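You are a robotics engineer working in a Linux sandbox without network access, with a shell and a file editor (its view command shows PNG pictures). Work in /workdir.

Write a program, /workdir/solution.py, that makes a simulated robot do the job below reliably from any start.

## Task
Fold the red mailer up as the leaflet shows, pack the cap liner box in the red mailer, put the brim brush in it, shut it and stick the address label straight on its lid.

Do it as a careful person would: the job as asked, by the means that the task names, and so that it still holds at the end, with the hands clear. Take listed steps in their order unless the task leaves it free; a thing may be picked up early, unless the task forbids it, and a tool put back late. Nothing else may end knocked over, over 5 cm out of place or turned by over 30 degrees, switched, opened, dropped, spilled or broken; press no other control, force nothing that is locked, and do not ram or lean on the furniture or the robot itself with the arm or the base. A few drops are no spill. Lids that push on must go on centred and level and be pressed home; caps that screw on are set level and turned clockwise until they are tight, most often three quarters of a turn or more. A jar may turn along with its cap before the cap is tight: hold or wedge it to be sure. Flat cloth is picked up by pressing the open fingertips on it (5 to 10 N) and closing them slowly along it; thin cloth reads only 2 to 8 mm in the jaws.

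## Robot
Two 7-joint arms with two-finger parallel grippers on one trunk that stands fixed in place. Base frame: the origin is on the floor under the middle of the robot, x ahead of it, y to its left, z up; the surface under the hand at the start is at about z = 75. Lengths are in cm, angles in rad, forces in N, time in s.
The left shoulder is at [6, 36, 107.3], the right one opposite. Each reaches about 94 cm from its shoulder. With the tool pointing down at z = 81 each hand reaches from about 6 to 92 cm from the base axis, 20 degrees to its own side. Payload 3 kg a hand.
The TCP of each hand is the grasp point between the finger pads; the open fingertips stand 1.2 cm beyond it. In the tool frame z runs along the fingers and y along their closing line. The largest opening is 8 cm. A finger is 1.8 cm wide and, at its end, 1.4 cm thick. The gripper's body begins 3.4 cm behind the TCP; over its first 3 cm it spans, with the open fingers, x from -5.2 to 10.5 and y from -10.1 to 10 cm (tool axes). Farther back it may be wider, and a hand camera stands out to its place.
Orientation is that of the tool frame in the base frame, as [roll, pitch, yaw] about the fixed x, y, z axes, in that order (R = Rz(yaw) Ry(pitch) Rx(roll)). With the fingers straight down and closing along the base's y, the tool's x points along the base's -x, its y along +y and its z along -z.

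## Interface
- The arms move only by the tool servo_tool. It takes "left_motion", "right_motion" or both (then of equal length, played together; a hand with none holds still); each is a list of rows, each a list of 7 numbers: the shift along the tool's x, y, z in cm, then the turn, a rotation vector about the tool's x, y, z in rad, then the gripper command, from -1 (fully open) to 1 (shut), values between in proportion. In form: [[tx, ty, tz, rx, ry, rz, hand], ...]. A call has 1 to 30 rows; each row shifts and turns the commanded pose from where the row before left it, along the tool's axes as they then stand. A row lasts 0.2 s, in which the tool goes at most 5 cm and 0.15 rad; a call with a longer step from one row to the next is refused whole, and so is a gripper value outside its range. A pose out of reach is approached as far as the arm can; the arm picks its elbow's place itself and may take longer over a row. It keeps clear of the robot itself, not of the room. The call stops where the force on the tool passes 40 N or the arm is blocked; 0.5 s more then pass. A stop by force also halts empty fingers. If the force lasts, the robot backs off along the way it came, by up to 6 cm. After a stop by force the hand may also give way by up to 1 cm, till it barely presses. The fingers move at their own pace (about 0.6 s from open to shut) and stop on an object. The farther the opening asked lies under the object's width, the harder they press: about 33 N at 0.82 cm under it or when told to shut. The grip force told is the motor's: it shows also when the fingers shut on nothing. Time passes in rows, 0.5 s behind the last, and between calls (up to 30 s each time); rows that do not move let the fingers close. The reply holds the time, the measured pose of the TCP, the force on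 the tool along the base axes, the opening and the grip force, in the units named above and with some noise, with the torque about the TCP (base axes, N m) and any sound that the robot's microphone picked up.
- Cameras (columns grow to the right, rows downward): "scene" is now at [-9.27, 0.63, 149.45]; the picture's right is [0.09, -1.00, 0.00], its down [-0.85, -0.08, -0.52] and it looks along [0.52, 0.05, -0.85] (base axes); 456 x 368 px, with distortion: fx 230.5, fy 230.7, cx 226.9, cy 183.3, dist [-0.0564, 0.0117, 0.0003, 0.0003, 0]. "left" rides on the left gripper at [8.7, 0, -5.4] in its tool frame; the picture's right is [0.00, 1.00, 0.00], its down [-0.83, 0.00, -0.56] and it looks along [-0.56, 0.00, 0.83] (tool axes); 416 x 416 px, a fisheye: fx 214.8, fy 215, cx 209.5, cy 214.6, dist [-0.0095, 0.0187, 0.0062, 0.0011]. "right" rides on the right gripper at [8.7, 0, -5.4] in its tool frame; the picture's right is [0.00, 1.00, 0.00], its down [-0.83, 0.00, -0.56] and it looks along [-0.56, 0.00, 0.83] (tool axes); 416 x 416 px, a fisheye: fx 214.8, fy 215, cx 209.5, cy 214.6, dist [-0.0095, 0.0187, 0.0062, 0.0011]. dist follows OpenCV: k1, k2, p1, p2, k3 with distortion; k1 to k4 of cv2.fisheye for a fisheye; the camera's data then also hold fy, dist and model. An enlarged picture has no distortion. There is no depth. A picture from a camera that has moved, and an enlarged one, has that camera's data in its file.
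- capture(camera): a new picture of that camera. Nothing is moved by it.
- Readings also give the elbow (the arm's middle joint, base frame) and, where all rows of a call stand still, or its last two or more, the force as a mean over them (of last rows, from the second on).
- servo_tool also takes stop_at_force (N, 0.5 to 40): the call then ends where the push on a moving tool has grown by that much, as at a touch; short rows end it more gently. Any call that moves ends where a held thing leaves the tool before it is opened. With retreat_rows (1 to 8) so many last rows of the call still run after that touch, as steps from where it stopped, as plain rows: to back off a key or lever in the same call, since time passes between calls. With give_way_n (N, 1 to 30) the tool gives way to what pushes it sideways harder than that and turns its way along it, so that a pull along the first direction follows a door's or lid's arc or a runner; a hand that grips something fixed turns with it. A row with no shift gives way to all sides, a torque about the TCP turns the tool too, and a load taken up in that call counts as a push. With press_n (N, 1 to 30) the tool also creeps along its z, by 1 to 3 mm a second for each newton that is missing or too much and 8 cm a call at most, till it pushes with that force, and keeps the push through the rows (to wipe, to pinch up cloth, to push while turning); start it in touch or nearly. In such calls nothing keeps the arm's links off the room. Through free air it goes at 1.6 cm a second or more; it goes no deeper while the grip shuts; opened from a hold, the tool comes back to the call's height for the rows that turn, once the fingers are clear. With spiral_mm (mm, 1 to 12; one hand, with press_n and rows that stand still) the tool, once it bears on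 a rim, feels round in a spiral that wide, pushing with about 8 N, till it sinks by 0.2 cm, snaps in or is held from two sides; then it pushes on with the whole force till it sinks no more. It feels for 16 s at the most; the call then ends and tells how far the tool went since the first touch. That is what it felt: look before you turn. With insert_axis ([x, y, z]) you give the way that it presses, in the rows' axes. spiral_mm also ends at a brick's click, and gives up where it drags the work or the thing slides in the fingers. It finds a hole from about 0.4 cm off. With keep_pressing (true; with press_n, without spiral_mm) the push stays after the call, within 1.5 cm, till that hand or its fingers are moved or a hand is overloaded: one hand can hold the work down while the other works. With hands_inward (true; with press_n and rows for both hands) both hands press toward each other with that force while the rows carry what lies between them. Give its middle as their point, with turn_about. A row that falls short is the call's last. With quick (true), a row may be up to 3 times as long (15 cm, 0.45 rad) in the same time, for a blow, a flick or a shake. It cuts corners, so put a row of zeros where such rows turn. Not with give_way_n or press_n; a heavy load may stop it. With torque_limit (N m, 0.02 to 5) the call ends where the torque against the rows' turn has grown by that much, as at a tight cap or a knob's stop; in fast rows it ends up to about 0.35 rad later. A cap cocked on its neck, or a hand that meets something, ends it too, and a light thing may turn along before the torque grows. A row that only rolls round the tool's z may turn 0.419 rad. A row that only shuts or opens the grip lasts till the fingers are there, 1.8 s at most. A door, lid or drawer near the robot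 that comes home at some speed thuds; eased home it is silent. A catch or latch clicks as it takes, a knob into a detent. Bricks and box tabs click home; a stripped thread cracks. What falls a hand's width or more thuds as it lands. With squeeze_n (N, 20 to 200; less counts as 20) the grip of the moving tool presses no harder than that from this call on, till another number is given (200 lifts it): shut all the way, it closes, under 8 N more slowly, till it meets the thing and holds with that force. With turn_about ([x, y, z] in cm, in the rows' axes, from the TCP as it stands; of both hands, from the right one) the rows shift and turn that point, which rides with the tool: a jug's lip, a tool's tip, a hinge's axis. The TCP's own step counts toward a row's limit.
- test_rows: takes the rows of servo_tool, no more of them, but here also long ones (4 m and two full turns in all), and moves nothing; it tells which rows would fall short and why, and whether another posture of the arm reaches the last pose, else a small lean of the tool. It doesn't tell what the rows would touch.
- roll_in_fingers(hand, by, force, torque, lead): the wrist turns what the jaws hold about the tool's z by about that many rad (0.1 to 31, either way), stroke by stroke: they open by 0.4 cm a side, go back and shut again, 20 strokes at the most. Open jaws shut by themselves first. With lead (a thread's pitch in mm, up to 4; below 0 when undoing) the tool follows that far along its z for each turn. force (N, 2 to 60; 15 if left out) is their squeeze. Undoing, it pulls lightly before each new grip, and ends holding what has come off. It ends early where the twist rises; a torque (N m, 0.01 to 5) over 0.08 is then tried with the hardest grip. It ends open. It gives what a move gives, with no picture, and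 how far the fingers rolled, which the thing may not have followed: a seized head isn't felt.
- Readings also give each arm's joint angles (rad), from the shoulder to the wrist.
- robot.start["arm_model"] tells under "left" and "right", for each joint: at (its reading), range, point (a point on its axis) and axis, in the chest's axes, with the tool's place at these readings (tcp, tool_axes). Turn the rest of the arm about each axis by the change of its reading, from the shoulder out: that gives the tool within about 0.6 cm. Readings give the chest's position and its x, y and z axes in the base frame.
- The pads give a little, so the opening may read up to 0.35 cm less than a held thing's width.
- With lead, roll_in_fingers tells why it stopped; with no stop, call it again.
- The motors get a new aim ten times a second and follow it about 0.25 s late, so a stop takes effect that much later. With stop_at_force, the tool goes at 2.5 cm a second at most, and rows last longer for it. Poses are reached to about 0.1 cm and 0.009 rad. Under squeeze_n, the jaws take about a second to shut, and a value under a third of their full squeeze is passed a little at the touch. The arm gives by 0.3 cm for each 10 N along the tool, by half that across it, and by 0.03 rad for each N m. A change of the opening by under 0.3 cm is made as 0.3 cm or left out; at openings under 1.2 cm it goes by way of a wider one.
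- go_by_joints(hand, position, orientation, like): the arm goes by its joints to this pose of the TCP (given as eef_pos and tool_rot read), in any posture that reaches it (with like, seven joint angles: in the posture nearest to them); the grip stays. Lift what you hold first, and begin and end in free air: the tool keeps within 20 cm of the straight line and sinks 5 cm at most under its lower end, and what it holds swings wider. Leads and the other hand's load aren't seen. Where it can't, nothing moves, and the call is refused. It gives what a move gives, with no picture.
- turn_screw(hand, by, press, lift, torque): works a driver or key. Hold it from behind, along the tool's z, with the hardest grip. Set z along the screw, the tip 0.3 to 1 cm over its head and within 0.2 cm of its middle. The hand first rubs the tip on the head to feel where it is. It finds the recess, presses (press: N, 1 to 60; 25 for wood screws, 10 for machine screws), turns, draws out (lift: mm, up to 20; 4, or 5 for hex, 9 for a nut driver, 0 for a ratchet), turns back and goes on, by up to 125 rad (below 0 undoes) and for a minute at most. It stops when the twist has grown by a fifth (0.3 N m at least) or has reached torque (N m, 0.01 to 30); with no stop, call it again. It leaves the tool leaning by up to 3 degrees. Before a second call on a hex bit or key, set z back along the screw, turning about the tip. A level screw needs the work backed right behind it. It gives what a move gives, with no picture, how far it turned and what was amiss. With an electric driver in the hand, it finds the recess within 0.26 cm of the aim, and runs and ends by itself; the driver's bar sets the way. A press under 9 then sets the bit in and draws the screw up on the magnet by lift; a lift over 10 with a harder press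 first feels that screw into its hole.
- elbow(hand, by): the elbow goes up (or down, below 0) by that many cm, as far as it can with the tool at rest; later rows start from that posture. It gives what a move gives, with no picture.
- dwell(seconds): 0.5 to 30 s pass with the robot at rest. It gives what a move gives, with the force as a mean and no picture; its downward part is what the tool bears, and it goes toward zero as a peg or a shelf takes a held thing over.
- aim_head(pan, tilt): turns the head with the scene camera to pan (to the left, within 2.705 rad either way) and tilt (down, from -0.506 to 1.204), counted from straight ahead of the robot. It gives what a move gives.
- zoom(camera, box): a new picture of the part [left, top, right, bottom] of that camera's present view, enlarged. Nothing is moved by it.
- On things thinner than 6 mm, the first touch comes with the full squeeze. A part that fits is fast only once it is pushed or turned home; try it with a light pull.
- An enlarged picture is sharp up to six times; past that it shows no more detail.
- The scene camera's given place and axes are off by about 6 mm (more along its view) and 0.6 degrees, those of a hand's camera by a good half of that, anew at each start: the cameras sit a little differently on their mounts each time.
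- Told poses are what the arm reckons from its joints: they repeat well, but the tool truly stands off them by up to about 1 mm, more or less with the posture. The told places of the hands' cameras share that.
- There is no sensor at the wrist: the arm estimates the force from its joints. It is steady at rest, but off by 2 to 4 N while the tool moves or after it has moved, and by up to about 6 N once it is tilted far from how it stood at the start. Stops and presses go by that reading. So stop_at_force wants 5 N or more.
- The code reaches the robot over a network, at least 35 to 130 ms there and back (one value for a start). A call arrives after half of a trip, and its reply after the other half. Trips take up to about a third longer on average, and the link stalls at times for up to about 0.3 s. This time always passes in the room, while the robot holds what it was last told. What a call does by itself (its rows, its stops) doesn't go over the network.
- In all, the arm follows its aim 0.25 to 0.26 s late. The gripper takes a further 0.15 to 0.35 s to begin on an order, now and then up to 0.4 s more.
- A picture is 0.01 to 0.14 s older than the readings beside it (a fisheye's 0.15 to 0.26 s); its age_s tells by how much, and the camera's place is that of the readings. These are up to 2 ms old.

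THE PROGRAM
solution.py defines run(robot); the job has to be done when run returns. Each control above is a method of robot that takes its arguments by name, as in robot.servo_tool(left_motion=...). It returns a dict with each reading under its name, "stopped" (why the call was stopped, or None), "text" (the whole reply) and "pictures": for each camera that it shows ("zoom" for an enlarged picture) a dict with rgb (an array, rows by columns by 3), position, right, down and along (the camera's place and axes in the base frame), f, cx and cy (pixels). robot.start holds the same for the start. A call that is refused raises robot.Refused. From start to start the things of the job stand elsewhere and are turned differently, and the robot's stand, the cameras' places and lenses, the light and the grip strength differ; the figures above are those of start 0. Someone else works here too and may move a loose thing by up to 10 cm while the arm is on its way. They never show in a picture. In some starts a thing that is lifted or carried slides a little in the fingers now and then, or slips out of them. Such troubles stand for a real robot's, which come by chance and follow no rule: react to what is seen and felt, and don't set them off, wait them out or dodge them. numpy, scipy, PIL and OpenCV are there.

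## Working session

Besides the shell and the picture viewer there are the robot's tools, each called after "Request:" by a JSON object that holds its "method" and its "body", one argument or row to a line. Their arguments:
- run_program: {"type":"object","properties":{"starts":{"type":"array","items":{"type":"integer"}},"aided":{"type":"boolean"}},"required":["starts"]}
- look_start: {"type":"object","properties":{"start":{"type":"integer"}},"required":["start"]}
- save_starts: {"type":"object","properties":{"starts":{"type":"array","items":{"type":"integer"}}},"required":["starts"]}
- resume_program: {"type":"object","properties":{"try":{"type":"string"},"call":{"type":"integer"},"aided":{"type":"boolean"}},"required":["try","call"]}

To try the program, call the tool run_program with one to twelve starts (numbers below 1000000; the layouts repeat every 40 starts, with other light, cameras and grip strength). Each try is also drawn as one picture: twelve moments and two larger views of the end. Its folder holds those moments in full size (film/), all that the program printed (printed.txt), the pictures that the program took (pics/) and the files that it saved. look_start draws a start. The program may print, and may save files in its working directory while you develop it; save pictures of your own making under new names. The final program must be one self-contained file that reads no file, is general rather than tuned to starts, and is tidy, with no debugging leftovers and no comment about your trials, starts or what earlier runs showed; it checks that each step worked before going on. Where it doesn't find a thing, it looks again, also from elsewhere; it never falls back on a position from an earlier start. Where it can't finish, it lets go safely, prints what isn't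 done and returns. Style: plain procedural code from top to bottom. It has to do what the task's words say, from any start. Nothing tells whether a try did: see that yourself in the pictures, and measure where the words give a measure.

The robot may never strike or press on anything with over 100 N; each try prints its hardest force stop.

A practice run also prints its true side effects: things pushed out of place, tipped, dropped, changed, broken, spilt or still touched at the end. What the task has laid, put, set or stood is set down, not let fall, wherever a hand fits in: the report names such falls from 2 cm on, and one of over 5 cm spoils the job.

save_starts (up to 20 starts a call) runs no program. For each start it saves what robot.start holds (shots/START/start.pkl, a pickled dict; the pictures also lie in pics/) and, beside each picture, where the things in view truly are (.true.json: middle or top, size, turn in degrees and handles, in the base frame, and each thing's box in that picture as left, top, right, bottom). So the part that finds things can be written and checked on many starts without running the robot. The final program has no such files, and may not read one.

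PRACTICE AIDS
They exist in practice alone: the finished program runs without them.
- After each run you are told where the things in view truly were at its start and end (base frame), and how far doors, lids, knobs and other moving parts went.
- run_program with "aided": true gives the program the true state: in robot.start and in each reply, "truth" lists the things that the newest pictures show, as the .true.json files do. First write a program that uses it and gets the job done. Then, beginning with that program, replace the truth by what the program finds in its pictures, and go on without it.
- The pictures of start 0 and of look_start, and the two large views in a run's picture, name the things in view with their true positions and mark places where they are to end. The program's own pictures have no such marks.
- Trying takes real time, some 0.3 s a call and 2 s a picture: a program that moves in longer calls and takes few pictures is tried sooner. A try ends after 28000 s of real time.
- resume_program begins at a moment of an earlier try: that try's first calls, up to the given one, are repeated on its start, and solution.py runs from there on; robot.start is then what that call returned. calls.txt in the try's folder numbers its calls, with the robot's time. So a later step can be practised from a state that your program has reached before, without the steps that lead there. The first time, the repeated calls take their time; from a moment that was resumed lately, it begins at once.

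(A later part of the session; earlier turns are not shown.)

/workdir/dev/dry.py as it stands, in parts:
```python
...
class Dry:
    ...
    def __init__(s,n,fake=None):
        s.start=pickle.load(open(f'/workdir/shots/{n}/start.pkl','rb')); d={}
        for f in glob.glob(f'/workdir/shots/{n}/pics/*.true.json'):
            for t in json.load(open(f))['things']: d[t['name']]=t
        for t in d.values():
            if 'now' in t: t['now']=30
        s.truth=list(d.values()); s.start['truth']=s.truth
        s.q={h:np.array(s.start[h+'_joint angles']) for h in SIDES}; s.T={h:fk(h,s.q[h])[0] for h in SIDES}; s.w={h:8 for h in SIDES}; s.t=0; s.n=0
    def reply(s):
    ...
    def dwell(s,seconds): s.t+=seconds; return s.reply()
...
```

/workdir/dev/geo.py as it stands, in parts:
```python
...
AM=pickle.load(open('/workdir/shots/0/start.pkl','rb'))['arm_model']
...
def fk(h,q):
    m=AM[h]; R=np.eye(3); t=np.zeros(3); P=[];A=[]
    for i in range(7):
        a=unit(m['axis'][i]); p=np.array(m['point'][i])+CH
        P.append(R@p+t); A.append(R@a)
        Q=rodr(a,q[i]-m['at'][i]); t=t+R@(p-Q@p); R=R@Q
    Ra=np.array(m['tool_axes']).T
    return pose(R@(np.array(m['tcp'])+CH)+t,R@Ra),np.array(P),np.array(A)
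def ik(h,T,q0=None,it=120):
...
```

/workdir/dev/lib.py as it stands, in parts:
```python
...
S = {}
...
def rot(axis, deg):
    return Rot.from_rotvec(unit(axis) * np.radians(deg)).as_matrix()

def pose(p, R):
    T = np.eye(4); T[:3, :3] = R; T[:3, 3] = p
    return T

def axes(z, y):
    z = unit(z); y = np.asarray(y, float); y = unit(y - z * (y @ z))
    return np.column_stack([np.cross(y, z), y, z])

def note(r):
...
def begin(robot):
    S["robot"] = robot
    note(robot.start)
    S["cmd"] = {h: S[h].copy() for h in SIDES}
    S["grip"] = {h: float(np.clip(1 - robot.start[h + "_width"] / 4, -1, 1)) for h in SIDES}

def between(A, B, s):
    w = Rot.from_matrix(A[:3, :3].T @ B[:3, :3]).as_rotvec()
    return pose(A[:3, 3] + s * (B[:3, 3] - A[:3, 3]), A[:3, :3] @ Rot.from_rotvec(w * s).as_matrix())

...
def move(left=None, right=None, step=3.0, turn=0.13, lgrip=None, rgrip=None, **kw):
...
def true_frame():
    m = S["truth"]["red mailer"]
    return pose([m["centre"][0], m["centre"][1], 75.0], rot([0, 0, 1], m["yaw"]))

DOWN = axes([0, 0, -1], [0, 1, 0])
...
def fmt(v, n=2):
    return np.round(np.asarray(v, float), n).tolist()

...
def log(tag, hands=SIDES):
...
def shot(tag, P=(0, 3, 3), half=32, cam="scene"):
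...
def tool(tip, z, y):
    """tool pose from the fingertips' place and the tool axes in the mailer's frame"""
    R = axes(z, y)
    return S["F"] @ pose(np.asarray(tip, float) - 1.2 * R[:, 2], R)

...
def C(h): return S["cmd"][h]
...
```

View /workdir/m.png

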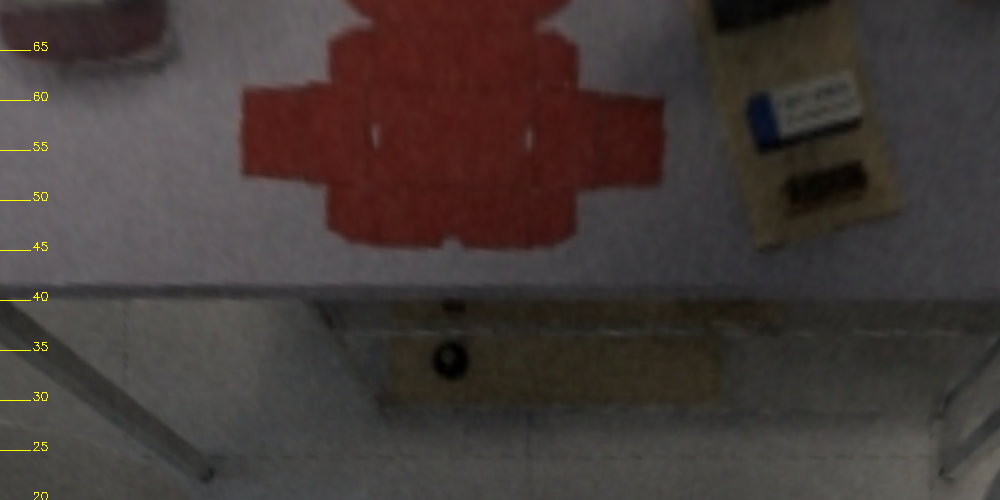

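```bash
cd /workdir/dev; cat >> lib.py <<'E'
def ang(n): return S['truth']['red mailer '+n]['now']
def press_pose(x,y,z,ya,depth,w=0):
    R=axes(z,ya); l=0.75*abs(R[2,0])+(w/2+1.35)*abs(R[2,1])
    return tool([x,y,0.3+l-depth],z,ya)
def sind(a): return np.sin(np.radians(a))
def cosd(a): return np.cos(np.radians(a))
def drag_to(h,x,y):
    F0=true_frame(); F1=pose([x,y,75],rot([0,0,1],-90))
    S['F']=F0; P=lambda d: press_pose(0,3,[0,0,-1],[-1,0,0],d)
    move(**{h:[P(-8),P(-0.7)]}); move(**{h:[P(0.45),P(0.45)]},step=0.3); log('drag0',[h])
    S['F']=F1; move(**{h:P(0.45)},step=1.5,turn=0.08); log('drag1',[h])
    move(**{h:P(-8)}); log('up',[h])
E
cat > e5.py <<'E'
def run(robot):
    begin(robot)
    drag_to('left',46.4,14)
    shot('dragged')
    S['F']=true_frame()
    H=lambda d: press_pose(6.2,2.0,[-0.3,-0.25,-1],[0,-1,0],d)
    def N(y,z,t=30):
        zz=np.array([0,sind(t),-cosd(t)]); up=np.array([0,cosd(t),sind(t)])
        return tool(np.array([-6.0,y,z])-0.9*up,zz,[-1,0,0])
    move(left=[N(-14,6)],lgrip=0,rgrip=0)
    move(left=[N(-13,-2),N(-10.4,-2)],right=[H(-8),H(-0.6)]); log('under')
    move(right=[H(0.8)],step=0.3); log('hold')
    def at(a,r=5.2): # upper edge of the fingertips under the wall
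        if a<=60:
            e=np.array([-4.9-6.1*cosd(a)-0.15*sind(a),0.15+6.1*sind(a)-0.15*cosd(a)])
            return N(*(e+1.2*np.array([0.5,-0.866])))
        return N(-4.9-r*cosd(a)-0.15*sind(a),0.15+r*sind(a)-0.15*cosd(a))
    prev=0
    for a in (30,50,75,90,110,130):
        move(left=[at(b) for b in range(max(a-40,0),a+1,5)]+[at(a)],step=1); log(f'to{a}')
        move(left=[at(b) for b in range(a,max(a-50,-10),-10)],step=1); log('rel',['left'])
    note(robot.dwell(seconds=5)); log('dwell',['left'])
    shot('end')
E
./mk e5.py; python3 dry.py 12 | grep -v -- --
```

```text
call 1: apart 27.6(5, 5, 4) low (np.float64(5.6), 'left', 1, 11) 
call 2: apart 31.3(5, 1, 0) low (np.float64(4.4), 'left', 1, 3) 
call 3: apart 32.0(4, 1, 0) low (np.float64(4.4), 'left', 1, 0) 
call 4: apart 30.4(1, 1, 2) low (np.float64(7.2), 'left', 1, 0) 
call 5: apart 32.6(1, 1, 0) low (np.float64(5.3), 'left', 2, 4) 
call 6: apart 7.5(1, 1, 17) low (np.float64(3.6), 'right', 1, 17) MISS (np.float64(11.44), 'left', 14)
call 7: apart 7.5(1, 1, 0) low (np.float64(2.2), 'right', 1, 4) 
call 8: apart 7.7(1, 1, 0) low (np.float64(2.2), 'right', 1, 0) MISS (np.float64(10.04), 'left', 0)
call 9: apart 7.7(1, 1, 6) low (np.float64(2.2), 'right', 1, 0) MISS (np.float64(10.04), 'left', 6)
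call 10: apart 7.2(1, 1, 10) low (np.float64(2.2), 'right', 1, 0) MISS (np.float64(9.69), 'left', 0)
call 11: apart 7.2(1, 1, 0) low (np.float64(2.2), 'right', 1, 0) MISS (np.float64(9.33), 'left', 8)
call 12: apart 5.9(5, 5, 11) low (np.float64(2.2), 'right', 1, 0) MISS (np.float64(8.69), 'left', 0)
call 13: apart 5.9(5, 5, 0) low (np.float64(2.2), 'right', 1, 0) MISS (np.float64(7.42), 'left', 7)
call 14: apart 4.2(5, 5, 9) low (np.float64(2.2), 'right', 1, 0) MISS (np.float64(6.9), 'left', 0)
call 15: apart 4.2(5, 5, 0) low (np.float64(2.2), 'right', 1, 0) MISS (np.float64(6.39), 'left', 5)
call 16: apart 2.1(5, 5, 9) low (np.float64(2.2), 'right', 1, 0) MISS (np.float64(5.81), 'left', 0)
call 17: apart 2.1(5, 5, 0) low (np.float64(2.2), 'right', 1, 0) MISS (np.float64(5.25), 'left', 4)
call 18: apart 0.2(5, 5, 10) low (np.float64(2.2), 'right', 1, 0) MISS (np.float64(4.99), 'left', 0)
call 19: apart 0.2(5, 5, 0) low (np.float64(2.2), 'right', 1, 0) MISS (np.float64(4.87), 'left', 0)
```

```bash
cd /workdir/dev; cat > reach.py <<'E'
from geo import *
print(AM['left']['range'])
for h,ys in (('left',(10,20,35)),('right',(5,15,25))):
  for x in (30,35,40,45):
    for y in ys:
        out=[]
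        for t in (0,10,20,30,40):
            T=pose([x,y,74],rot([0,1,0],-t)@DOWN)
            q=None
            for s in np.linspace(0,1,6): q,e=ik(h,between(fk(h,AM[h]['at'])[0],T,s),q)
            out.append('ok' if e[0]+e[1]*20<0.1 else '%.1f'%(e[0]+e[1]*20))
        print(h,x,y,out,np.round(q,2))
E
python3 reach.py
```

```text
[[-2.86234, 2.86234], [-1.72788, 1.72788], [-2.86234, 2.86234], [0.10472, 3.03687], [-2.86234, 2.86234], [-0.57596, 3.12414], [-3.64774, 2.07694]]
left 30 10 ['ok', 'ok', 'ok', 'ok', 'ok'] [-0.92 -1.01  2.33  2.87  0.07 -0.47  1.62]
left 30 20 ['ok', 'ok', '3.1', '6.1', '10.7'] [-0.58 -0.93  2.05  2.99 -0.43 -0.2   2.08]
left 30 35 ['3.2', '7.4', 'ok', '17.0', '10.2'] [ 1.58 -0.72 -1.91  3.01 -2.61  0.84  2.04]
left 35 10 ['ok', 'ok', '14.1', '9.7', 'ok'] [-1.14 -1.01  2.35  2.79  0.1  -0.53  1.43]
left 35 20 ['ok', 'ok', '4.0', 'ok', 'ok'] [-1.13  1.26  0.95  2.91 -2.8   1.38  2.03]
left 35 35 ['ok', 'ok', 'ok', '10.6', '9.5'] [ 1.63 -0.7  -1.88  2.95 -2.55  0.81  2.05]
left 40 10 ['ok', 'ok', 'ok', 'ok', 'ok'] [ 1.83  1.02 -0.8   2.7   0.05 -0.56  1.34]
left 40 20 ['ok', 'ok', '6.7', 'ok', '19.2'] [-1.31 -0.23  1.57  2.72 -1.48 -0.11  1.8 ]
left 40 35 ['ok', 'ok', 'ok', '16.6', '10.6'] [-1.   -1.73  2.33  2.87  2.86  0.96 -0.86]
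left 45 10 ['ok', 'ok', 'ok', 'ok', 'ok'] [ 1.56  0.94 -0.67  2.59  0.23 -0.57  0.99]
left 45 20 ['ok', 'ok', 'ok', '10.4', 'ok'] [ 2.01 -1.33 -2.1   2.68 -2.7   1.23  1.86]
left 45 35 ['ok', 'ok', 'ok', '8.7', 'ok'] [-1.8   1.46  0.93  2.72 -2.86  0.93  1.35]
right 30 5 ['ok', 'ok', 'ok', '3.5', '4.5'] [ 2.77 -1.73 -1.91  2.48 -2.53  1.85  2.02]
right 30 15 ['ok', 'ok', 'ok', 'ok', 'ok'] [ 2.03  0.92 -0.78  2.17 -0.54  0.2   2.03]
right 30 25 ['ok', 'ok', 'ok', 'ok', 'ok'] [ 1.91  1.02 -0.67  1.82 -0.35  0.41  1.85]
right 35 5 ['ok', 'ok', 'ok', 'ok', 'ok'] [ 2.08  1.   -0.95  2.42 -0.54 -0.11  2.01]
right 35 15 ['ok', 'ok', 'ok', 'ok', 'ok'] [ 1.91  0.94 -0.78  2.11 -0.58  0.16  1.99]
right 35 25 ['ok', 'ok', 'ok', 'ok', 'ok'] [ 1.62  0.95 -0.46  1.73 -0.74  0.47  2.03]
right 40 5 ['ok', 'ok', 'ok', 'ok', 'ok'] [ 1.95  1.02 -0.93  2.34 -0.5  -0.15  1.9 ]
right 40 15 ['ok', 'ok', 'ok', 'ok', 'ok'] [ 1.74  0.94 -0.72  2.02 -0.73  0.16  2.03]
right 40 25 ['ok', 'ok', 'ok', 'ok', 'ok'] [ 1.5   0.98 -0.43  1.65 -0.77  0.46  1.97]
right 45 5 ['ok', 'ok', 'ok', 'ok', 'ok'] [-0.36  1.54  1.21  2.22 -2.43  1.54  2.01]
right 45 15 ['ok', 'ok', 'ok', 'ok', 'ok'] [ 1.6   0.96 -0.68  1.93 -0.76  0.16  1.98]
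right 45 25 ['ok', 'ok', 'ok', 'ok', 'ok'] [ 1.37  1.02 -0.37  1.55 -0.82  0.47  1.92]
```

```bash
cd /workdir/dev; python3 - <<'E'
s=open('lib.py').read()
s=s.replace("""w{r[h+'_width']} \"""","""w{r[h+'_width']} \"+(f"q{fmt(r[h+'_joint angles'],1)} " if S.get('q') and h+'_joint angles' in r else '')""")
open('lib.py','w').write(s)
E
cat > e5.py <<'E'
def run(robot):
    begin(robot); S['q']=1
    drag_to('left',46.4,14)
    shot('dragged')
    S['F']=true_frame()
    H=lambda d: press_pose(-6.2,2.0,[0.3,-0.25,-1],[0,1,0],d)
    def N(y,z,t=25):
        zz=np.array([0,sind(t),-cosd(t)]); up=np.array([0,cosd(t),sind(t)])
        return tool(np.array([6.0,y,z])-0.9*up,zz,[-1,0,0])
    move(right=[N(-14,6)],left=H(-8),lgrip=0,rgrip=0)
    move(right=[N(-13,-2),N(-10.4,-2)],left=[H(-0.6)]); log('under')
    move(left=[H(0.8)],step=0.3); log('hold'); S['q']=0
    def at(a,r=5.2): # upper edge of the fingertips under the wall
        if a<=65:
            e=np.array([-4.9-6.1*cosd(a)-0.15*sind(a),0.15+6.1*sind(a)-0.15*cosd(a)])
            return N(*(e+1.2*np.array([sind(25),-cosd(25)])))
        return N(-4.9-r*cosd(a)-0.15*sind(a),0.15+r*sind(a)-0.15*cosd(a))
    prev=0
    for a in (30,50,75,90,110,130):
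        move(right=[at(b) for b in range(max(a-40,0),a+1,5)]+[at(a)],step=1); log(f'to{a}')
        move(right=[at(b) for b in range(a,max(a-50,-10),-10)],step=1); log('rel',['right'])
    note(robot.dwell(seconds=5)); S['q']=1; log('dwell')
    shot('end')
E
./mk e5.py; python3 dry.py 12 | grep -v -- -- | sed 's/np.float64//g'
```

```text
call 1: apart 27.6(5, 5, 4) low ((5.6), 'left', 1, 11) 
call 2: apart 31.3(5, 1, 0) low ((4.4), 'left', 1, 3) 
call 3: apart 32.0(4, 1, 0) low ((4.4), 'left', 1, 0) 
call 4: apart 30.4(1, 1, 2) low ((7.2), 'left', 1, 0) 
call 5: apart 7.8(1, 1, 13) low ((6.5), 'right', 2, 16) 
call 6: apart 7.5(1, 1, 3) low ((-1.5), 'right', 2, 2) 
call 7: apart 7.1(1, 1, 4) low ((-1.5), 'right', 2, 0) 
call 8: apart 6.2(1, 1, 6) low ((-0.6), 'right', 2, 0) 
call 9: apart 6.2(1, 1, 0) low ((-0.6), 'right', 2, 6) 
call 10: apart 5.3(1, 1, 9) low ((-0.1), 'right', 2, 0) 
call 11: apart 5.3(1, 1, 0) low ((0.5), 'right', 2, 8) 
call 12: apart 4.0(1, 1, 10) low ((1.3), 'right', 2, 0) 
call 13: apart 4.0(1, 1, 0) low ((2.1), 'left', 1, 0) 
call 14: apart 3.1(1, 1, 9) low ((2.1), 'left', 1, 0) 
call 15: apart 3.1(1, 1, 0) low ((2.1), 'left', 1, 0) 
call 16: apart 2.2(1, 1, 10) low ((2.1), 'left', 1, 0) 
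call 17: apart 2.2(1, 1, 0) low ((2.1), 'left', 1, 0) 
call 18: apart 1.8(1, 1, 9) low ((2.1), 'left', 1, 0) 
call 19: apart 1.8(1, 1, 0) low ((2.1), 'left', 1, 0) 
```

Request:
{"method": "run_program", "body": {
  "starts": [12],
  "aided": true
}}

```text
start 12: the program ran to its end; ended at 49 s after 23 calls; force stops 0; side effects: parcel is still touched; picture: runs/020_start12/film.png
truly, at the start (base frame, cm): red mailer middle [54.5, 14.4, 75.1], turned -91.0 degrees; cap liner box middle [55.7, -20.3, 76.6], turned -74.0 degrees; red mailer inside top [54.9, 14.4, 75.3], turned -91.0 degrees; brim brush middle [48.5, -22.3, 76.7], turned -74.0 degrees; address label middle [66.3, -17.4, 83.3], turned -74.0 degrees; label feeder middle [70.2, -16.3, 79.5], turned -74.0 degrees; parcel board middle [61.0, -18.8, 75.4], turned -74.0 degrees; red mailer left front ear middle [46.9, 24.7, 75.1], turned to -0.0 degrees (shut 90.0, open 0.0); red mailer front wall middle [46.6, 14.6, 75.1], turned to 0.0 degrees (shut 90.0, open 0.0); cap brush middle [70.9, -42.8, 76.6], turned -62.0 degrees; red mailer left outer wall middle [54.8, 25.8, 75.1], turned to -0.0 degrees (shut 90.0, open 0.0); red mailer left wall top middle [54.8, 29.2, 75.1], turned to -0.0 degrees (shut 90.0, open 0.0); red mailer left inner wall middle [54.9, 32.5, 75.1], turned to -0.0 degrees (shut 90.0, open 0.0); red mailer left back ear middle [62.5, 24.4, 75.1], turned to 0.0 degrees (shut 90.0, open 0.0); red mailer right front ear middle [46.5, 4.4, 75.1], turned to -0.0 degrees (shut 90.0, open 0.0); red mailer back wall middle [62.5, 14.2, 75.1], turned to -0.0 degrees (shut 90.0, open 0.0)
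truly, at the end (base frame, cm): red mailer middle [49.0, 13.9, 75.1], turned -87.0 degrees; cap liner box middle [55.7, -20.3, 76.6], turned -74.0 degrees; red mailer inside top [49.4, 13.9, 75.3], turned -87.0 degrees; brim brush middle [48.5, -22.3, 76.7], turned -74.0 degrees; address label middle [66.3, -17.4, 83.3], turned -74.0 degrees; red mailer left outer wall middle [48.4, 25.2, 75.2], turned to 0.6 degrees (shut 90.0, open 0.0); red mailer left back ear middle [56.2, 24.4, 75.2], turned to 0.7 degrees (shut 90.0, open 0.0); red mailer right front ear middle [41.7, 3.3, 75.2], turned to 0.0 degrees (shut 90.0, open 0.0); red mailer front wall middle [41.1, 13.4, 75.2], turned to 0.1 degrees (shut 90.0, open 0.0); red mailer left wall top middle [48.2, 28.6, 75.2], turned to 0.0 degrees (shut 90.0, open 0.0); red mailer back wall middle [57.0, 14.3, 75.2], turned to 0.0 degrees (shut 90.0, open 0.0); red mailer left front ear middle [40.7, 23.5, 75.2], turned to 0.0 degrees (shut 90.0, open 0.0); red mailer right outer wall middle [49.6, 2.5, 75.2], turned to 0.1 degrees (shut 90.0, open 0.0); red mailer left inner wall middle [48.0, 31.9, 75.3], turned to 0.0 degrees (shut 90.0, open 0.0); red mailer right wall top middle [49.8, -0.9, 75.2], turned to -0.1 degrees (shut 90.0, open 0.0); red mailer left lid wing middle [64.2, 24.1, 75.2], turned to 0.6 degrees (shut 90.0, open 0.0)
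truly, parts that move: red mailer left front ear turns from 90 (shut) to 0 (open) degrees: -0 at the start, -0 to -0 on the way, 0 at the end; red mailer front wall turns from 90 (shut) to 0 (open) degrees: 0 at the start, 0 to 0.2 on the way, 0.1 at the end; red mailer left outer wall turns from 90 (shut) to 0 (open) degrees: -0 at the start, -0 to 0.6 on the way, 0.6 at the end; red mailer left wall top turns from 90 (shut) to 0 (open) degrees: -0 at the start, -0 to -0 on the way, 0 at the end; red mailer left inner wall turns from 90 (shut) to 0 (open) degrees: -0 at the start, -0 to -0 on the way, 0 at the end; red mailer left back ear turns from 90 (shut) to 0 (open) degrees: 0 at the start, 0 to 0.7 on the way, 0.7 at the end; red mailer right front ear turns from 90 (shut) to 0 (open) degrees: -0 at the start, -0 to -0 on the way, 0 at the end; red mailer back wall turns from 90 (shut) to 0 (open) degrees: -0 at the start, -0 to -0 on the way, 0 at the end
```

```bash
/workdir/last
```

```text
/workdir/runs/020_start12
[drag0] t=4.5 L tip[0.03, 3.07, 0.32] f[-2.1, -2.5, 11.7] w7.98 q[0.3, 0.6, 0.1, 2.1, -0.2, 0.4, 0.5] @[54.6, 14.4, 75.1] -91.0 t0 
[drag1] t=6.3 L tip[0.05, 3.17, 0.32] f[0.7, 1.2, 4.7] w8.0 q[0.3, 0.5, 0.1, 2.4, -0.2, 0.3, 0.6] @[48.5, 14.0, 75.1] -90.0 t0 
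[up] t=7.5 L tip[-0.01, 3.0, 8.24] f[1.1, 0.2, 0.8] w8.0 q[0.3, 0.2, 0.2, 2.4, -0.1, 0.5, 0.5] @[48.4, 14.0, 75.2] -90.0 t0 
   shot dragged: @[48.4, 14.0, 75.2] -90.0 t0 
[under] t=13.4 L tip[-6.21, 1.93, 1.34] f[0.2, 0.4, 0.4] w0.0 q[-0.3, 0.5, 0.5, 2.3, 0.2, 0.5, -1.6] R tip[5.92, -11.18, -2.37] f[1.0, -2.1, -2.7] w0.0 q[1.5, 0.7, -0.5, 2.2, -0.9, 0.1, 1.9] @[48.4, 14.0, 75.2] -90.0 t0 
[hold] t=15.0 L tip[-6.22, 1.95, 0.6] f[-0.5, -6.0, 18.9] w0.0 q[-0.3, 0.5, 0.5, 2.3, 0.2, 0.5, -1.6] R tip[5.97, -11.2, -2.36] f[1.4, -1.2, -2.9] w0.0 q[1.5, 0.7, -0.5, 2.2, -0.9, 0.1, 1.9] @[48.4, 14.0, 75.1] -90.0 t0 
[to30] t=17.2 L tip[-6.18, 2.17, 0.6] f[1.0, -0.8, 16.7] w0.0 R tip[5.95, -10.56, 1.62] f[1.2, -1.3, -3.2] w0.0 @[49.0, 13.8, 75.1] -87.0 t0 Lw=1 LBe=1 Lo=1
[rel] t=19.2 R tip[6.03, -11.29, -1.42] f[1.8, -0.6, -1.9] w0.0 @[49.0, 13.8, 75.1] -87.0 t0 Lw=1 LBe=1 Lo=1
[to50] t=22.0 L tip[-6.18, 2.18, 0.6] f[0.9, -0.8, 16.5] w0.0 R tip[5.97, -9.26, 3.31] f[0.8, -0.4, -1.9] w0.0 @[49.0, 13.8, 75.1] -87.0 t0 Lw=1 LBe=1 Lo=1
[rel] t=24.3 R tip[6.01, -11.26, -0.34] f[1.5, -1.6, -1.9] w0.0 @[49.0, 13.8, 75.1] -87.0 t0 Lw=1 LBe=1 Lo=1
[to75] t=27.3 L tip[-6.18, 2.18, 0.6] f[0.8, -0.8, 16.6] w0.0 R tip[6.03, -7.23, 4.76] f[2.4, 0.5, -2.7] w0.0 @[49.0, 13.8, 75.1] -87.0 t0 Lw=1 LBe=1 Lo=1
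[rel] t=29.5 R tip[5.98, -10.32, 2.04] f[2.1, -0.3, -2.3] w0.0 @[49.0, 13.8, 75.1] -87.0 t0 Lw=1 LBe=1 Lo=1
[to90] t=32.3 L tip[-6.18, 2.18, 0.6] f[0.9, -0.6, 16.6] w0.0 R tip[5.95, -5.95, 4.98] f[2.1, -2.0, -2.3] w0.0 @[49.0, 13.8, 75.1] -87.0 t0 Lw=1 LBe=1 Lo=1
[rel] t=34.4 R tip[5.99, -9.3, 3.26] f[1.4, -0.6, -0.6] w0.0 @[49.0, 13.8, 75.1] -87.0 t0 Lw=1 LBe=1 Lo=1
[to110] t=37.4 L tip[-6.18, 2.18, 0.6] f[1.0, -0.8, 16.5] w0.0 R tip[5.95, -4.1, 4.7] f[2.1, -1.3, -2.0] w0.0 @[49.0, 13.8, 75.1] -87.0 t0 Lw=1 LBe=1 Lo=1
[rel] t=39.0 R tip[6.01, -7.67, 4.62] f[1.2, 1.0, -0.2] w0.0 @[49.0, 13.8, 75.1] -87.0 t0 Lw=1 LBe=1 Lo=1
[to130] t=42.0 L tip[-6.18, 2.18, 0.6] f[0.9, -0.5, 16.3] w0.0 R tip[5.99, -2.56, 3.81] f[1.7, -0.9, -3.4] w0.0 @[49.0, 13.8, 75.1] -87.0 t0 LBe=1 Lo=1
[rel] t=43.5 R tip[5.97, -5.87, 4.91] f[1.9, -0.9, -2.6] w0.0 @[49.0, 13.8, 75.1] -87.0 t0 Lw=1 LBe=1 Lo=1
[dwell] t=49.1 L tip[-6.18, 2.18, 0.6] f[0.6, -0.6, 16.4] w0.0 q[-0.3, 0.5, 0.5, 2.3, 0.2, 0.5, -1.6] R tip[5.96, -5.88, 4.9] f[2.0, -1.1, -2.5] w0.0 q[1.4, 0.5, -0.5, 2.3, -0.6, 0.2, 1.5] @[49.0, 13.9, 75.1] -87.0 t0 Lw=1 LBe=1 Lo=1
   shot end: @[49.0, 13.9, 75.1] -87.0 t0 Lw=1 LBe=1 Lo=1
03:50:27
```

```bash
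cd /workdir; ls runs/020_start12/film; python3 -c "
from PIL import Image; import glob
for f in sorted(glob.glob('runs/020_start12/film/*'))[:3]: print(f, Image.open(f).size)"
```

```text
00_0s.png
01_6s.png
02_8s.png
03_13s.png
04_19s.png
05_24s.png
06_24s.png
07_30s.png
08_37s.png
09_44s.png
10_49s.png
11_49s.png
runs/020_start12/film/00_0s.png (640, 400)
runs/020_start12/film/01_6s.png (640, 400)
runs/020_start12/film/02_8s.png (640, 400)
```

View /workdir/runs/020_start12/film.png

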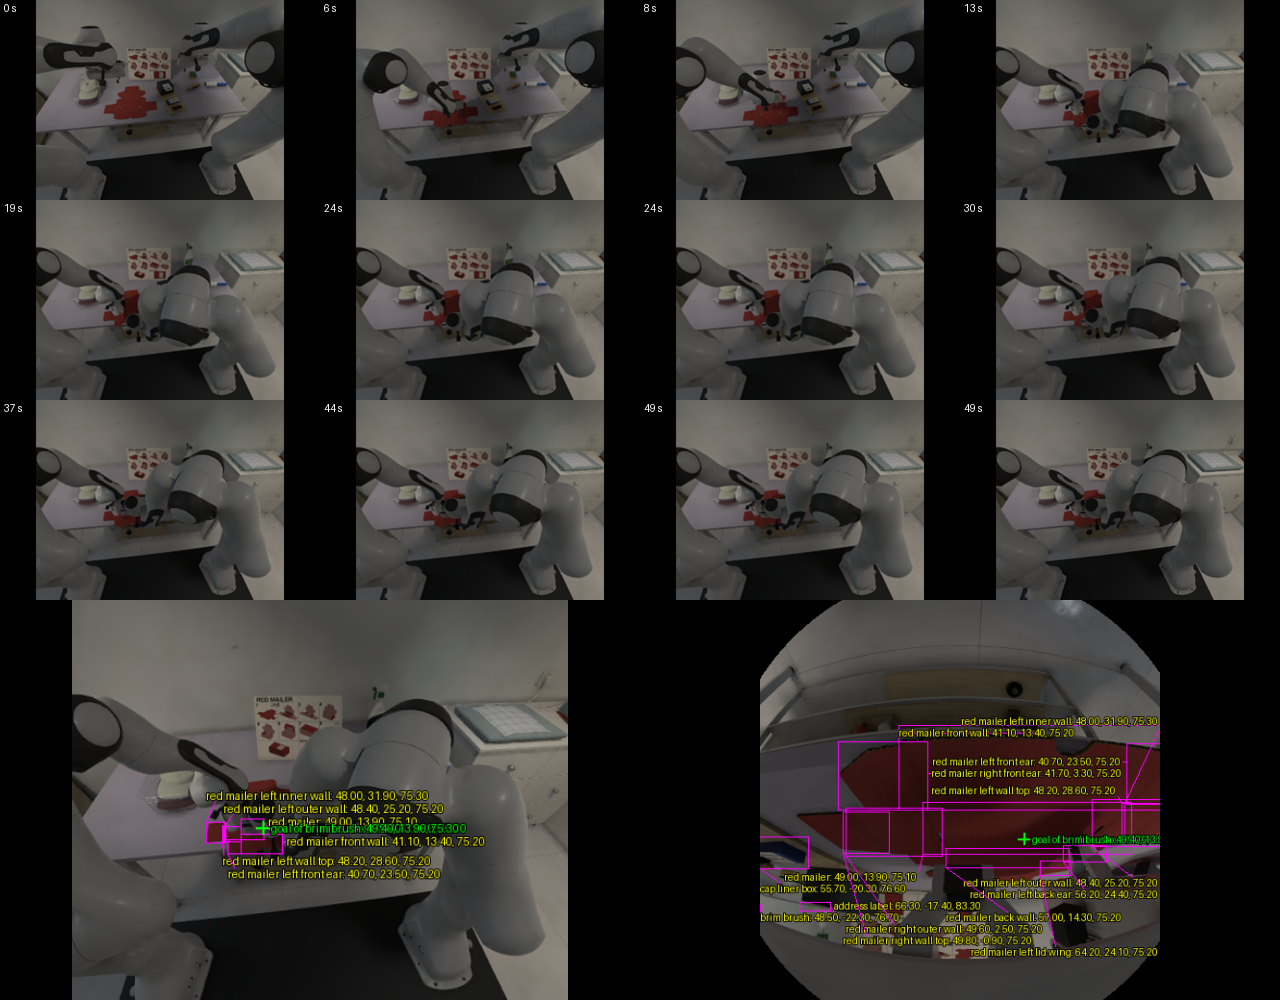

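```bash
cd /workdir/dev; python3 - <<'E'
s=open('lib.py').read()
s=s.replace("""move(**{h:[P(0.45),P(0.45)]},step=0.3); log('drag0',[h])
    S['F']=F1; move(**{h:P(0.45)},step=1.5,turn=0.08); log('drag1',[h])""","""move(**{h:[P(0.2)]},step=0.3); move(**{h:[C(h)]*2},press_n=15); log('drag0',[h])
    T=C(h).copy(); S['F']=F1; G=P(0); G[2,3]=T[2,3]; move(**{h:G},step=1.5,turn=0.08,press_n=15); log('drag1',[h])""")
open('lib.py','w').write(s)
E
cat > e5.py <<'E'
def run(robot):
    begin(robot); S['q']=1
    drag_to('left',46.4,14)
    S['F']=true_frame()
    H=lambda d: press_pose(-6.2,0.3,[0.25,0,-1],[0,1,0],d)
    def W(a,r,off=0,t=None):  # tool along a front wall at angle a, tips r from the hinge
        t=90-a if t is None else t
        zz=np.array([0,sind(t),-cosd(t)]); up=np.array([0,cosd(t),sind(t)])
        return tool(np.array([5.0,-4.9-r*cosd(a),0.15+r*sind(a)])+off*up,zz,-up)
    def at(a,deep=2.0):
        T=W(a,6.1,3.0,30); T[:3,3]+=deep*T[:3,2]; return T
    out=at(0); out[:3,3]+=S['F'][:3,:3]@[0,-2.5,0]
    hi=out.copy(); hi[2,3]+=8
    move(right=hi,left=H(-8),lgrip=6,rgrip=6.4)
    move(right=[out,at(-3)],left=[H(-0.6)]); log('under')
    move(left=[H(0.7)],step=0.3); log('hold'); S['q']=0
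    prev=0
    for a in (10,20,40,60):
        move(right=[at(b) for b in range(prev,a+1,5)],step=1); log(f'to{a}'); prev=a
    move(right=W(60,4.0),step=1); log('rel')
    move(left=H(-8)); 
    S['F']=true_frame()
    move(right=W(60,4.0),rgrip=0); log('pinch')
    for a in (75,90,105,120,130):
        move(right=[W(b,4.2) for b in range(prev,a+1,5)],step=1); log(f'to{a}',['right'])
        prev=a-15
        move(right=[W(b,4.2) for b in range(a,prev-1,-5)],step=1); log('back',['right'])
        move(right=[C('right')]*2,rgrip=7); log('open',['right'])
        if a<130: move(right=[C('right')]*2,rgrip=0)
    note(robot.dwell(seconds=8)); S['q']=1; log('dwell')
E
./mk e5.py; python3 dry.py 12 | grep -v -- -- | sed 's/np.float64//g' | head -20
```

```text
call 1: apart 27.6(5, 5, 4) low ((5.6), 'left', 1, 11) 
call 2: apart 31.3(5, 1, 0) low ((4.7), 'left', 1, 2) 
call 3: apart 31.6(5, 1, 0) low ((4.7), 'left', 1, 0) 
call 4: apart 31.9(4, 1, 0) low ((4.7), 'left', 1, 0) 
call 5: apart 30.4(1, 1, 2) low ((7.4), 'left', 1, 0) 
call 6: apart 4.0(5, 4, 14) low ((7.5), 'right', 1, 16) 
call 7: apart 3.9(5, 4, 3) low ((-0.9), 'right', 1, 3) 
call 8: apart 3.5(5, 4, 4) low ((-0.9), 'right', 1, 0) 
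call 9: apart 3.1(5, 4, 2) low ((-0.5), 'right', 1, 0) 
call 10: apart 2.6(5, 4, 2) low ((0.5), 'right', 1, 0) 
call 11: apart 1.6(5, 4, 4) low ((1.5), 'right', 1, 0) 
call 12: apart 0.6(5, 4, 4) low ((2.8), 'left', 2, 0) 
call 13: apart 0.9(5, 4, 0) low ((2.8), 'left', 2, 0) 
call 14: apart 2.8(5, 4, 0) low ((3.2), 'right', 1, 0) 
call 15: apart 5.2(5, 4, 0) low ((3.2), 'right', 1, 0) 
call 16: apart 0.5(5, 4, 3) low ((3.3), 'right', 1, 0) 
call 17: apart 0.5(5, 4, 0) low ((3.3), 'right', 1, 3) 
call 18: apart 5.2(5, 4, 0) low ((3.3), 'right', 1, 0) 
call 19: apart 5.2(5, 4, 0) low ((3.3), 'right', 1, 0) 
call 20: apart -0.1(5, 4, 4) low ((3.3), 'right', 1, 0) 
```

```bash
cd /workdir/dev; sed -i "s/move(left=H(-8)); /move(left=[H(-8),tool([-18,3,14],[0.25,0,-1],[0,1,0])]); /; s/(75,90,105,120,130)/(75,90,105,115,125)/; s/a<130/a<125/; s/\[0.25,0,-1\],\[0,1,0\],d/[0.33,0,-1],[0,1,0],d/" e5.py; ./mk e5.py; python3 dry.py 12 | grep -v -- -- | sed 's/np.float64//g' | awk '{print $2,$4,$7,$8,$9,$10,$11,$12}' | tr '\n' ';'
```

```text
1: 27.6(5, low ((5.6), 'left', 1, 11) ;2: 31.3(5, low ((4.7), 'left', 1, 2) ;3: 31.6(5, low ((4.7), 'left', 1, 0) ;4: 31.9(4, low ((4.7), 'left', 1, 0) ;5: 30.4(1, low ((7.4), 'left', 1, 0) ;6: 4.9(5, low ((7.5), 'right', 1, 16) ;7: 5.1(5, low ((-0.9), 'right', 1, 3) ;8: 4.6(5, low ((-0.9), 'right', 1, 0) ;9: 4.2(5, low ((-0.5), 'right', 1, 0) ;10: 3.8(5, low ((0.5), 'right', 1, 0) ;11: 2.7(5, low ((1.5), 'right', 1, 0) ;12: 1.7(5, low ((2.0), 'left', 2, 0) ;13: 2.0(5, low ((2.0), 'left', 2, 0) ;14: 4.0(5, low ((3.2), 'right', 1, 0) ;15: 17.4(5, low ((3.2), 'right', 1, 0) ;16: 12.6(5, low ((3.3), 'right', 1, 0) ;17: 12.6(5, low ((3.3), 'right', 1, 3) ;18: 17.3(5, low ((3.3), 'right', 1, 0) ;19: 17.3(5, low ((3.3), 'right', 1, 0) ;20: 10.7(5,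 low ((3.3), 'right', 1, 0) ;21: 10.7(5, low ((6.4), 'right', 1, 3) ;22: 12.6(5, low ((6.4), 'right', 1, 0) ;23: 12.6(5, low ((6.4), 'right', 1, 0) ;24: 10.7(5, low ((6.4), 'right', 1, 0) ;25: 10.7(5, low ((6.4), 'right', 1, 0) ;26: 10.7(5, low ((9.0), 'right', 1, 0) ;27: 10.7(5, low ((9.0), 'right', 1, 0) ;28: 10.7(5, low ((4.4), 'right', 1, 5) ;29: 11.5(5, low ((4.4), 'right', 1, 0) ;30: 11.5(5, low ((7.4), 'right', 1, 0) ;31: 11.5(5, low ((7.4), 'right', 1, 0) ;32: 11.5(5, low ((2.2), 'right', 1, 5) ;33: 11.5(5, low ((2.2), 'right', 1, 0) ;34: 12.5(5, low ((5.5), 'right', 1, 0) ;
```

Request:
{"method": "run_program", "body": {
  "starts": [12],
  "aided": true
}}

```text
start 12: the program ran to its end; ended at 66 s after 35 calls; force stops 0; side effects: none; picture: runs/021_start12/film.png
truly, at the start (base frame, cm): red mailer middle [54.5, 14.4, 75.1], turned -91.0 degrees; cap liner box middle [55.7, -20.3, 76.6], turned -74.0 degrees; red mailer inside top [54.9, 14.4, 75.3], turned -91.0 degrees; brim brush middle [48.5, -22.3, 76.7], turned -74.0 degrees; address label middle [66.3, -17.4, 83.3], turned -74.0 degrees; label feeder middle [70.2, -16.3, 79.5], turned -74.0 degrees; parcel board middle [61.0, -18.8, 75.4], turned -74.0 degrees; red mailer left front ear middle [46.9, 24.7, 75.1], turned to -0.0 degrees (shut 90.0, open 0.0); red mailer front wall middle [46.6, 14.6, 75.1], turned to 0.0 degrees (shut 90.0, open 0.0); cap brush middle [70.9, -42.8, 76.6], turned -62.0 degrees; red mailer left outer wall middle [54.8, 25.8, 75.1], turned to -0.0 degrees (shut 90.0, open 0.0); red mailer left wall top middle [54.8, 29.2, 75.1], turned to -0.0 degrees (shut 90.0, open 0.0); red mailer left inner wall middle [54.9, 32.5, 75.1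], turned to -0.0 degrees (shut 90.0, open 0.0); red mailer left back ear middle [62.5, 24.4, 75.1], turned to 0.0 degrees (shut 90.0, open 0.0); red mailer right front ear middle [46.5, 4.4, 75.1], turned to -0.0 degrees (shut 90.0, open 0.0); red mailer back wall middle [62.5, 14.2, 75.1], turned to -0.0 degrees (shut 90.0, open 0.0)
truly, at the end (base frame, cm): red mailer middle [50.6, 14.1, 75.2], turned -87.0 degrees; cap liner box middle [55.7, -20.3, 76.6], turned -74.0 degrees; red mailer inside top [51.0, 14.1, 75.3], turned -87.0 degrees; brim brush middle [48.5, -22.3, 76.7], turned -74.0 degrees; address label middle [66.3, -17.4, 83.3], turned -74.0 degrees; red mailer front wall middle [42.9, 13.8, 76.3], turned to 22.2 degrees (shut 90.0, open 0.0); red mailer right front ear middle [43.5, 3.6, 76.3], turned to 0.0 degrees (shut 90.0, open 0.0); red mailer right outer wall middle [51.1, 2.7, 75.2], turned to 0.0 degrees (shut 90.0, open 0.0); red mailer right wall top middle [51.3, -0.6, 75.2], turned to -0.0 degrees (shut 90.0, open 0.0); red mailer left inner wall middle [49.7, 32.2, 75.2], turned to -0.0 degrees (shut 90.0, open 0.0); red mailer back wall middle [58.5, 14.5, 75.1], turned to 0.1 degrees (shut 90.0, open 0.0); red mailer right back ear middle [58.8, 4.4, 75.2], turned to 0.1 degrees (shut 90.0, open 0.0); red mailer left wall top middle [49.9, 28.9, 75.2], turned to -0.0 degrees (shut 90.0, open 0.0); red mailer right inner wall middle [51.4, -3.9, 75.2], turned to -0.0 degrees (shut 90.0, open 0.0); red mailer left front ear middle [42.5, 23.9, 76.2], turned to -1.0 degrees (shut 90.0, open 0.0); red mailer left outer wall middle [50.0, 25.5, 75.2], turned to 0.5 degrees (shut 90.0, open 0.0)
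truly, parts that move: red mailer left front ear turns from 90 (shut) to 0 (open) degrees: -0 at the start, -6.2 to -0 on the way, -1 at the end; red mailer front wall turns from 90 (shut) to 0 (open) degrees: 0 at the start, 0 to 50 on the way, 22.2 at the end; red mailer left outer wall turns from 90 (shut) to 0 (open) degrees: -0 at the start, -0 to 0.7 on the way, 0.5 at the end; red mailer left wall top turns from 90 (shut) to 0 (open) degrees: -0 at the start, -0 to -0 on the way, -0 at the end; red mailer left inner wall turns from 90 (shut) to 0 (open) degrees: -0 at the start, -0 to -0 on the way, -0 at the end; red mailer left back ear turns from 90 (shut) to 0 (open) degrees: 0 at the start, 0 to 0.6 on the way, 0.6 at the end; red mailer right front ear turns from 90 (shut) to 0 (open) degrees: -0 at the start, -0 to -0 on the way, 0 at the end; red mailer back wall turns from 90 (shut) to 0 (open) degrees: -0 at the start, -0 to 0.1 on the way, 0.1 at the end
```

```bash
/workdir/last
```

```text
/workdir/runs/021_start12
[drag0] t=5.1 L tip[0.01, 3.06, 0.31] f[-2.5, -2.8, 14.1] w7.98 q[0.3, 0.6, 0.1, 2.1, -0.2, 0.4, 0.5] @[54.5, 14.4, 75.1] -91.0 t0 
[drag1] t=7.0 L tip[0.09, 3.22, 0.32] f[0.9, 5.1, 9.5] w8.0 q[0.3, 0.5, 0.1, 2.4, -0.2, 0.3, 0.6] @[48.3, 14.0, 75.1] -90.0 t0 
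[up] t=8.1 L tip[-0.17, 2.74, 7.76] f[0.4, 0.1, 0.3] w8.0 q[0.3, 0.3, 0.2, 2.4, -0.1, 0.5, 0.5] @[48.2, 14.0, 75.2] -90.0 t0 
[under] t=13.6 L tip[-6.3, 0.07, 0.63] f[1.0, -0.0, 3.1] w6.0 q[-0.4, 0.5, 0.6, 2.6, 0.2, 0.1, -1.6] R tip[4.98, -7.33, -0.42] f[2.6, -1.0, -2.5] w6.39 q[0.6, 0.6, 0.3, 2.1, -1.5, 0.6, 0.7] @[48.3, 14.0, 75.1] -90.0 t0 
[hold] t=15.2 L tip[-6.31, 0.1, 0.53] f[1.3, -6.9, 38.4] w5.93 q[-0.4, 0.5, 0.6, 2.6, 0.2, 0.1, -1.6] R tip[4.98, -7.4, -0.35] f[3.0, -0.7, -3.0] w6.39 q[0.6, 0.6, 0.3, 2.1, -1.5, 0.6, 0.7] @[48.3, 14.0, 75.1] -90.0 t0 
[to10] t=16.4 L tip[-6.31, 0.1, 0.53] f[1.4, -7.0, 38.0] w5.93 R tip[4.99, -7.42, 1.05] f[-0.8, -3.6, -4.3] w6.44 @[48.3, 14.0, 75.1] -90.0 t0 F=6
[to20] t=17.6 L tip[-6.31, 0.12, 0.53] f[1.6, -6.3, 37.7] w5.93 R tip[4.99, -7.22, 1.96] f[2.1, -4.3, -6.4] w6.49 @[48.3, 14.0, 75.2] -90.0 t0 F=14
[to40] t=19.1 L tip[-6.31, 0.15, 0.57] f[1.4, -5.4, 37.0] w5.93 R tip[5.04, -6.25, 3.88] f[3.5, -6.7, -3.9] w6.51 @[48.4, 14.0, 75.1] -90.0 t0 F=34
[to60] t=20.7 L tip[-6.35, 0.32, 0.59] f[0.3, -2.5, 37.0] w5.93 R tip[5.06, -4.68, 5.12] f[3.2, -7.4, -6.9] w6.55 @[48.7, 14.1, 75.2] -89.0 t1 F=50 LFe=-6 LBe=1 Lo=1
[rel] t=22.1 L tip[-6.36, 0.33, 0.57] f[-0.7, -2.4, 36.0] w5.93 R tip[5.03, -6.96, 3.66] f[2.6, -1.7, -1.3] w6.39 @[48.7, 14.1, 75.1] -89.0 t0 F=24 Lw=0 LFe=-1 LBe=1 Lo=1
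[pinch] t=25.6 L tip[-17.93, 2.49, 13.46] f[0.8, 0.7, 0.0] w6.0 R tip[4.98, -6.9, 3.65] f[3.5, -1.3, -0.9] w0.0 @[50.6, 14.1, 75.2] -87.0 t0 F=22 LFe=-1 LBe=1 Lo=0
[to75] t=27.1 R tip[4.96, -5.93, 4.22] f[0.6, -1.6, -2.1] w0.0 @[50.6, 14.1, 75.2] -87.0 t0 F=22 LFe=-1 Lo=0
[back] t=28.5 R tip[4.98, -6.93, 3.89] f[0.6, 0.4, -1.7] w0.0 @[50.6, 14.1, 75.2] -87.0 t0 F=22 LFe=-1 LBe=1 Lo=0
[open] t=30.1 R tip[4.95, -6.96, 3.9] f[0.1, -0.2, -2.4] w7.04 @[50.6, 14.1, 75.2] -87.0 t0 F=22 LFe=-1 LBe=1 Lo=0
[to90] t=33.8 R tip[4.93, -4.94, 4.49] f[1.2, -0.6, -2.2] w0.0 @[50.6, 14.1, 75.2] -87.0 t0 F=22 LFe=-1 Lo=0
[back] t=35.1 R tip[4.96, -5.95, 4.32] f[1.1, -0.6, -2.9] w0.0 @[50.6, 14.1, 75.2] -87.0 t0 F=22 LFe=-1 Lo=0
[open] t=36.8 R tip[4.93, -6.0, 4.27] f[1.4, 1.5, -1.2] w6.97 @[50.6, 14.1, 75.2] -87.0 t0 F=22 LFe=-1 Lo=0
[to105] t=40.7 R tip[4.96, -3.85, 4.29] f[2.7, 0.3, -1.7] w0.0 @[50.6, 14.1, 75.2] -87.0 t0 F=22 LFe=-1 Lo=0
[back] t=42.1 R tip[4.96, -4.98, 4.4] f[1.5, 0.1, -1.3] w0.0 @[50.6, 14.1, 75.2] -87.0 t0 F=22 LFe=-1 Lo=0
[open] t=43.6 R tip[4.94, -4.9, 4.42] f[0.9, -0.8, -3.7] w6.99 @[50.6, 14.1, 75.2] -87.0 t0 F=22 LFe=-1 Lo=0
[to115] t=47.3 R tip[5.01, -3.14, 4.04] f[0.1, 0.3, -2.4] w0.0 @[50.6, 14.1, 75.2] -87.0 t0 F=22 LFe=-1 Lo=0
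[back] t=48.7 R tip[4.96, -4.16, 4.32] f[2.1, 0.8, -0.3] w0.0 @[50.6, 14.1, 75.2] -87.0 t0 F=22 LFe=-1 Lo=0
[open] t=50.5 R tip[4.92, -4.19, 4.34] f[1.3, -0.0, 0.1] w7.04 @[50.6, 14.1, 75.2] -87.0 t0 F=22 LFe=-1 Lo=0
[to125] t=53.9 R tip[4.91, -2.54, 3.65] f[1.6, 0.8, -2.1] w0.0 @[50.6, 14.1, 75.2] -87.0 t0 F=22 LFe=-1 Lo=0
[back] t=55.2 R tip[5.01, -3.52, 4.12] f[1.5, 2.2, -2.4] w0.0 @[50.6, 14.1, 75.2] -87.0 t0 F=22 LFe=-1 Lo=0
[open] t=57.0 R tip[4.98, -3.52, 4.13] f[1.9, 2.9, -3.4] w7.04 @[50.6, 14.1, 75.2] -87.0 t0 F=22 LFe=-1 Lo=0
[dwell] t=65.6 L tip[-17.94, 2.49, 13.46] f[0.6, -0.0, -0.1] w6.0 q[-0.9, 0.1, 0.9, 2.5, 0.3, 0.6, -1.8] R tip[4.98, -3.52, 4.13] f[1.9, 2.9, -3.3] w7.04 q[0.1, 0.9, 0.8, 1.8, -0.4, 1.0, -0.6] @[50.6, 14.1, 75.2] -87.0 t0 F=22 LFe=-1 Lo=0
03:53:55
```

```bash
cd /workdir/dev; cat > e5.py <<'E'
def run(robot):
    begin(robot); S['q']=1
    drag_to('left',44.6,14)
    S['F']=true_frame()
    H=lambda d: press_pose(0,3.2,[0,-0.25,-1],[1,0,0],d)
    def N(y,z,t=28):
        zz=np.array([0,sind(t),-cosd(t)]); up=np.array([0,cosd(t),sind(t)])
        return tool(np.array([2.6,y,z])-0.9*up,zz,[-1,0,0])
    move(left=[tool([0,6,9],[0,0,-1],[0,1,0]),H(-8)],right=[N(-15,6)],rgrip=0)
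    move(right=[N(-13.5,-2.4),N(-10.2,-2.4)],left=[H(-0.7)]); log('under')
    move(left=[H(0.6)],step=0.3); log('hold'); S['q']=0
    def at(a,r=4.6): # upper edge of the fingertips under the wall
        if a<=62:
            e=np.array([-4.9-6.1*cosd(a)-0.15*sind(a),0.15+6.1*sind(a)-0.15*cosd(a)])
            return N(*(e+min(2.2,3.5-a/31)*np.array([sind(28),-cosd(28)])))
        return N(-4.9-r*cosd(a)-0.15*sind(a),0.15+r*sind(a)-0.15*cosd(a))
    prev=0
    for a in (30,60,90,90,120,145,165):
        move(right=[at(b) for b in range(prev,a+1,5)]+[at(a)]*2,step=1); log(f'to{a}')
        if a==90 and prev>0 and S.get('n'): note(robot.dwell(seconds=10)); log('dw',['right'])
        S['n']=a==90
        prev=max(int((a*0.6-20)/5)*5,0)
        move(right=[at(b) for b in range(a,prev-1,-5)]+[at(prev)]*2,step=1); log('rel',['right'])
    note(robot.dwell(seconds=8)); S['q']=1; log('dwell')
E
./mk e5.py; cat > dr <<'E'
#!/bin/bash
cd /workdir/dev; python3 dry.py ${1:-12} | sed 's/np.float64//g; s/apart //; s/[(),]/ /g'| tr -s ' ' | awk '/--/{printf "%s |",$2; next}{printf " %s%s/%s/%s %s%s%s", $2,$3,$4$5,$8,$12,$13,$14}' | tr -d "'"; echo
E
chmod +x dr; ./dr
```

```text
 1:27.6/55/5.6  2:31.3/51/4.7  3:31.6/51/4.7 drag0 | 4:31.9/41/4.7 drag1 | 5:30.9/11/7.4 up | 6:2.4/51/5.8  7:12.1/55/5.8  8:8.5/55/-2.6 under | 9:8.0/55/-2.6 hold | 10:6.6/54/-2.1 to30 | 11:6.6/54/-2.1 rel | 12:4.4/53/-2.1 to60 | 13:4.4/53/-0.5 rel | 14:2.0/53/-0.5 to90 | 15:2.0/53/1.0 rel | 16:2.0/53/1.0 to90 |dw | 17:2.0/53/1.0 rel | 18:-0.0/54/1.0 to120 | 19:-0.0/54/2.9 rel | 20:-0.8/54/2.8 to145 | 21:-0.8/54/2.8 rel | 22:-1.0/54/1.3 to165 | 23:-1.0/54/1.3 rel |dwell |
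```

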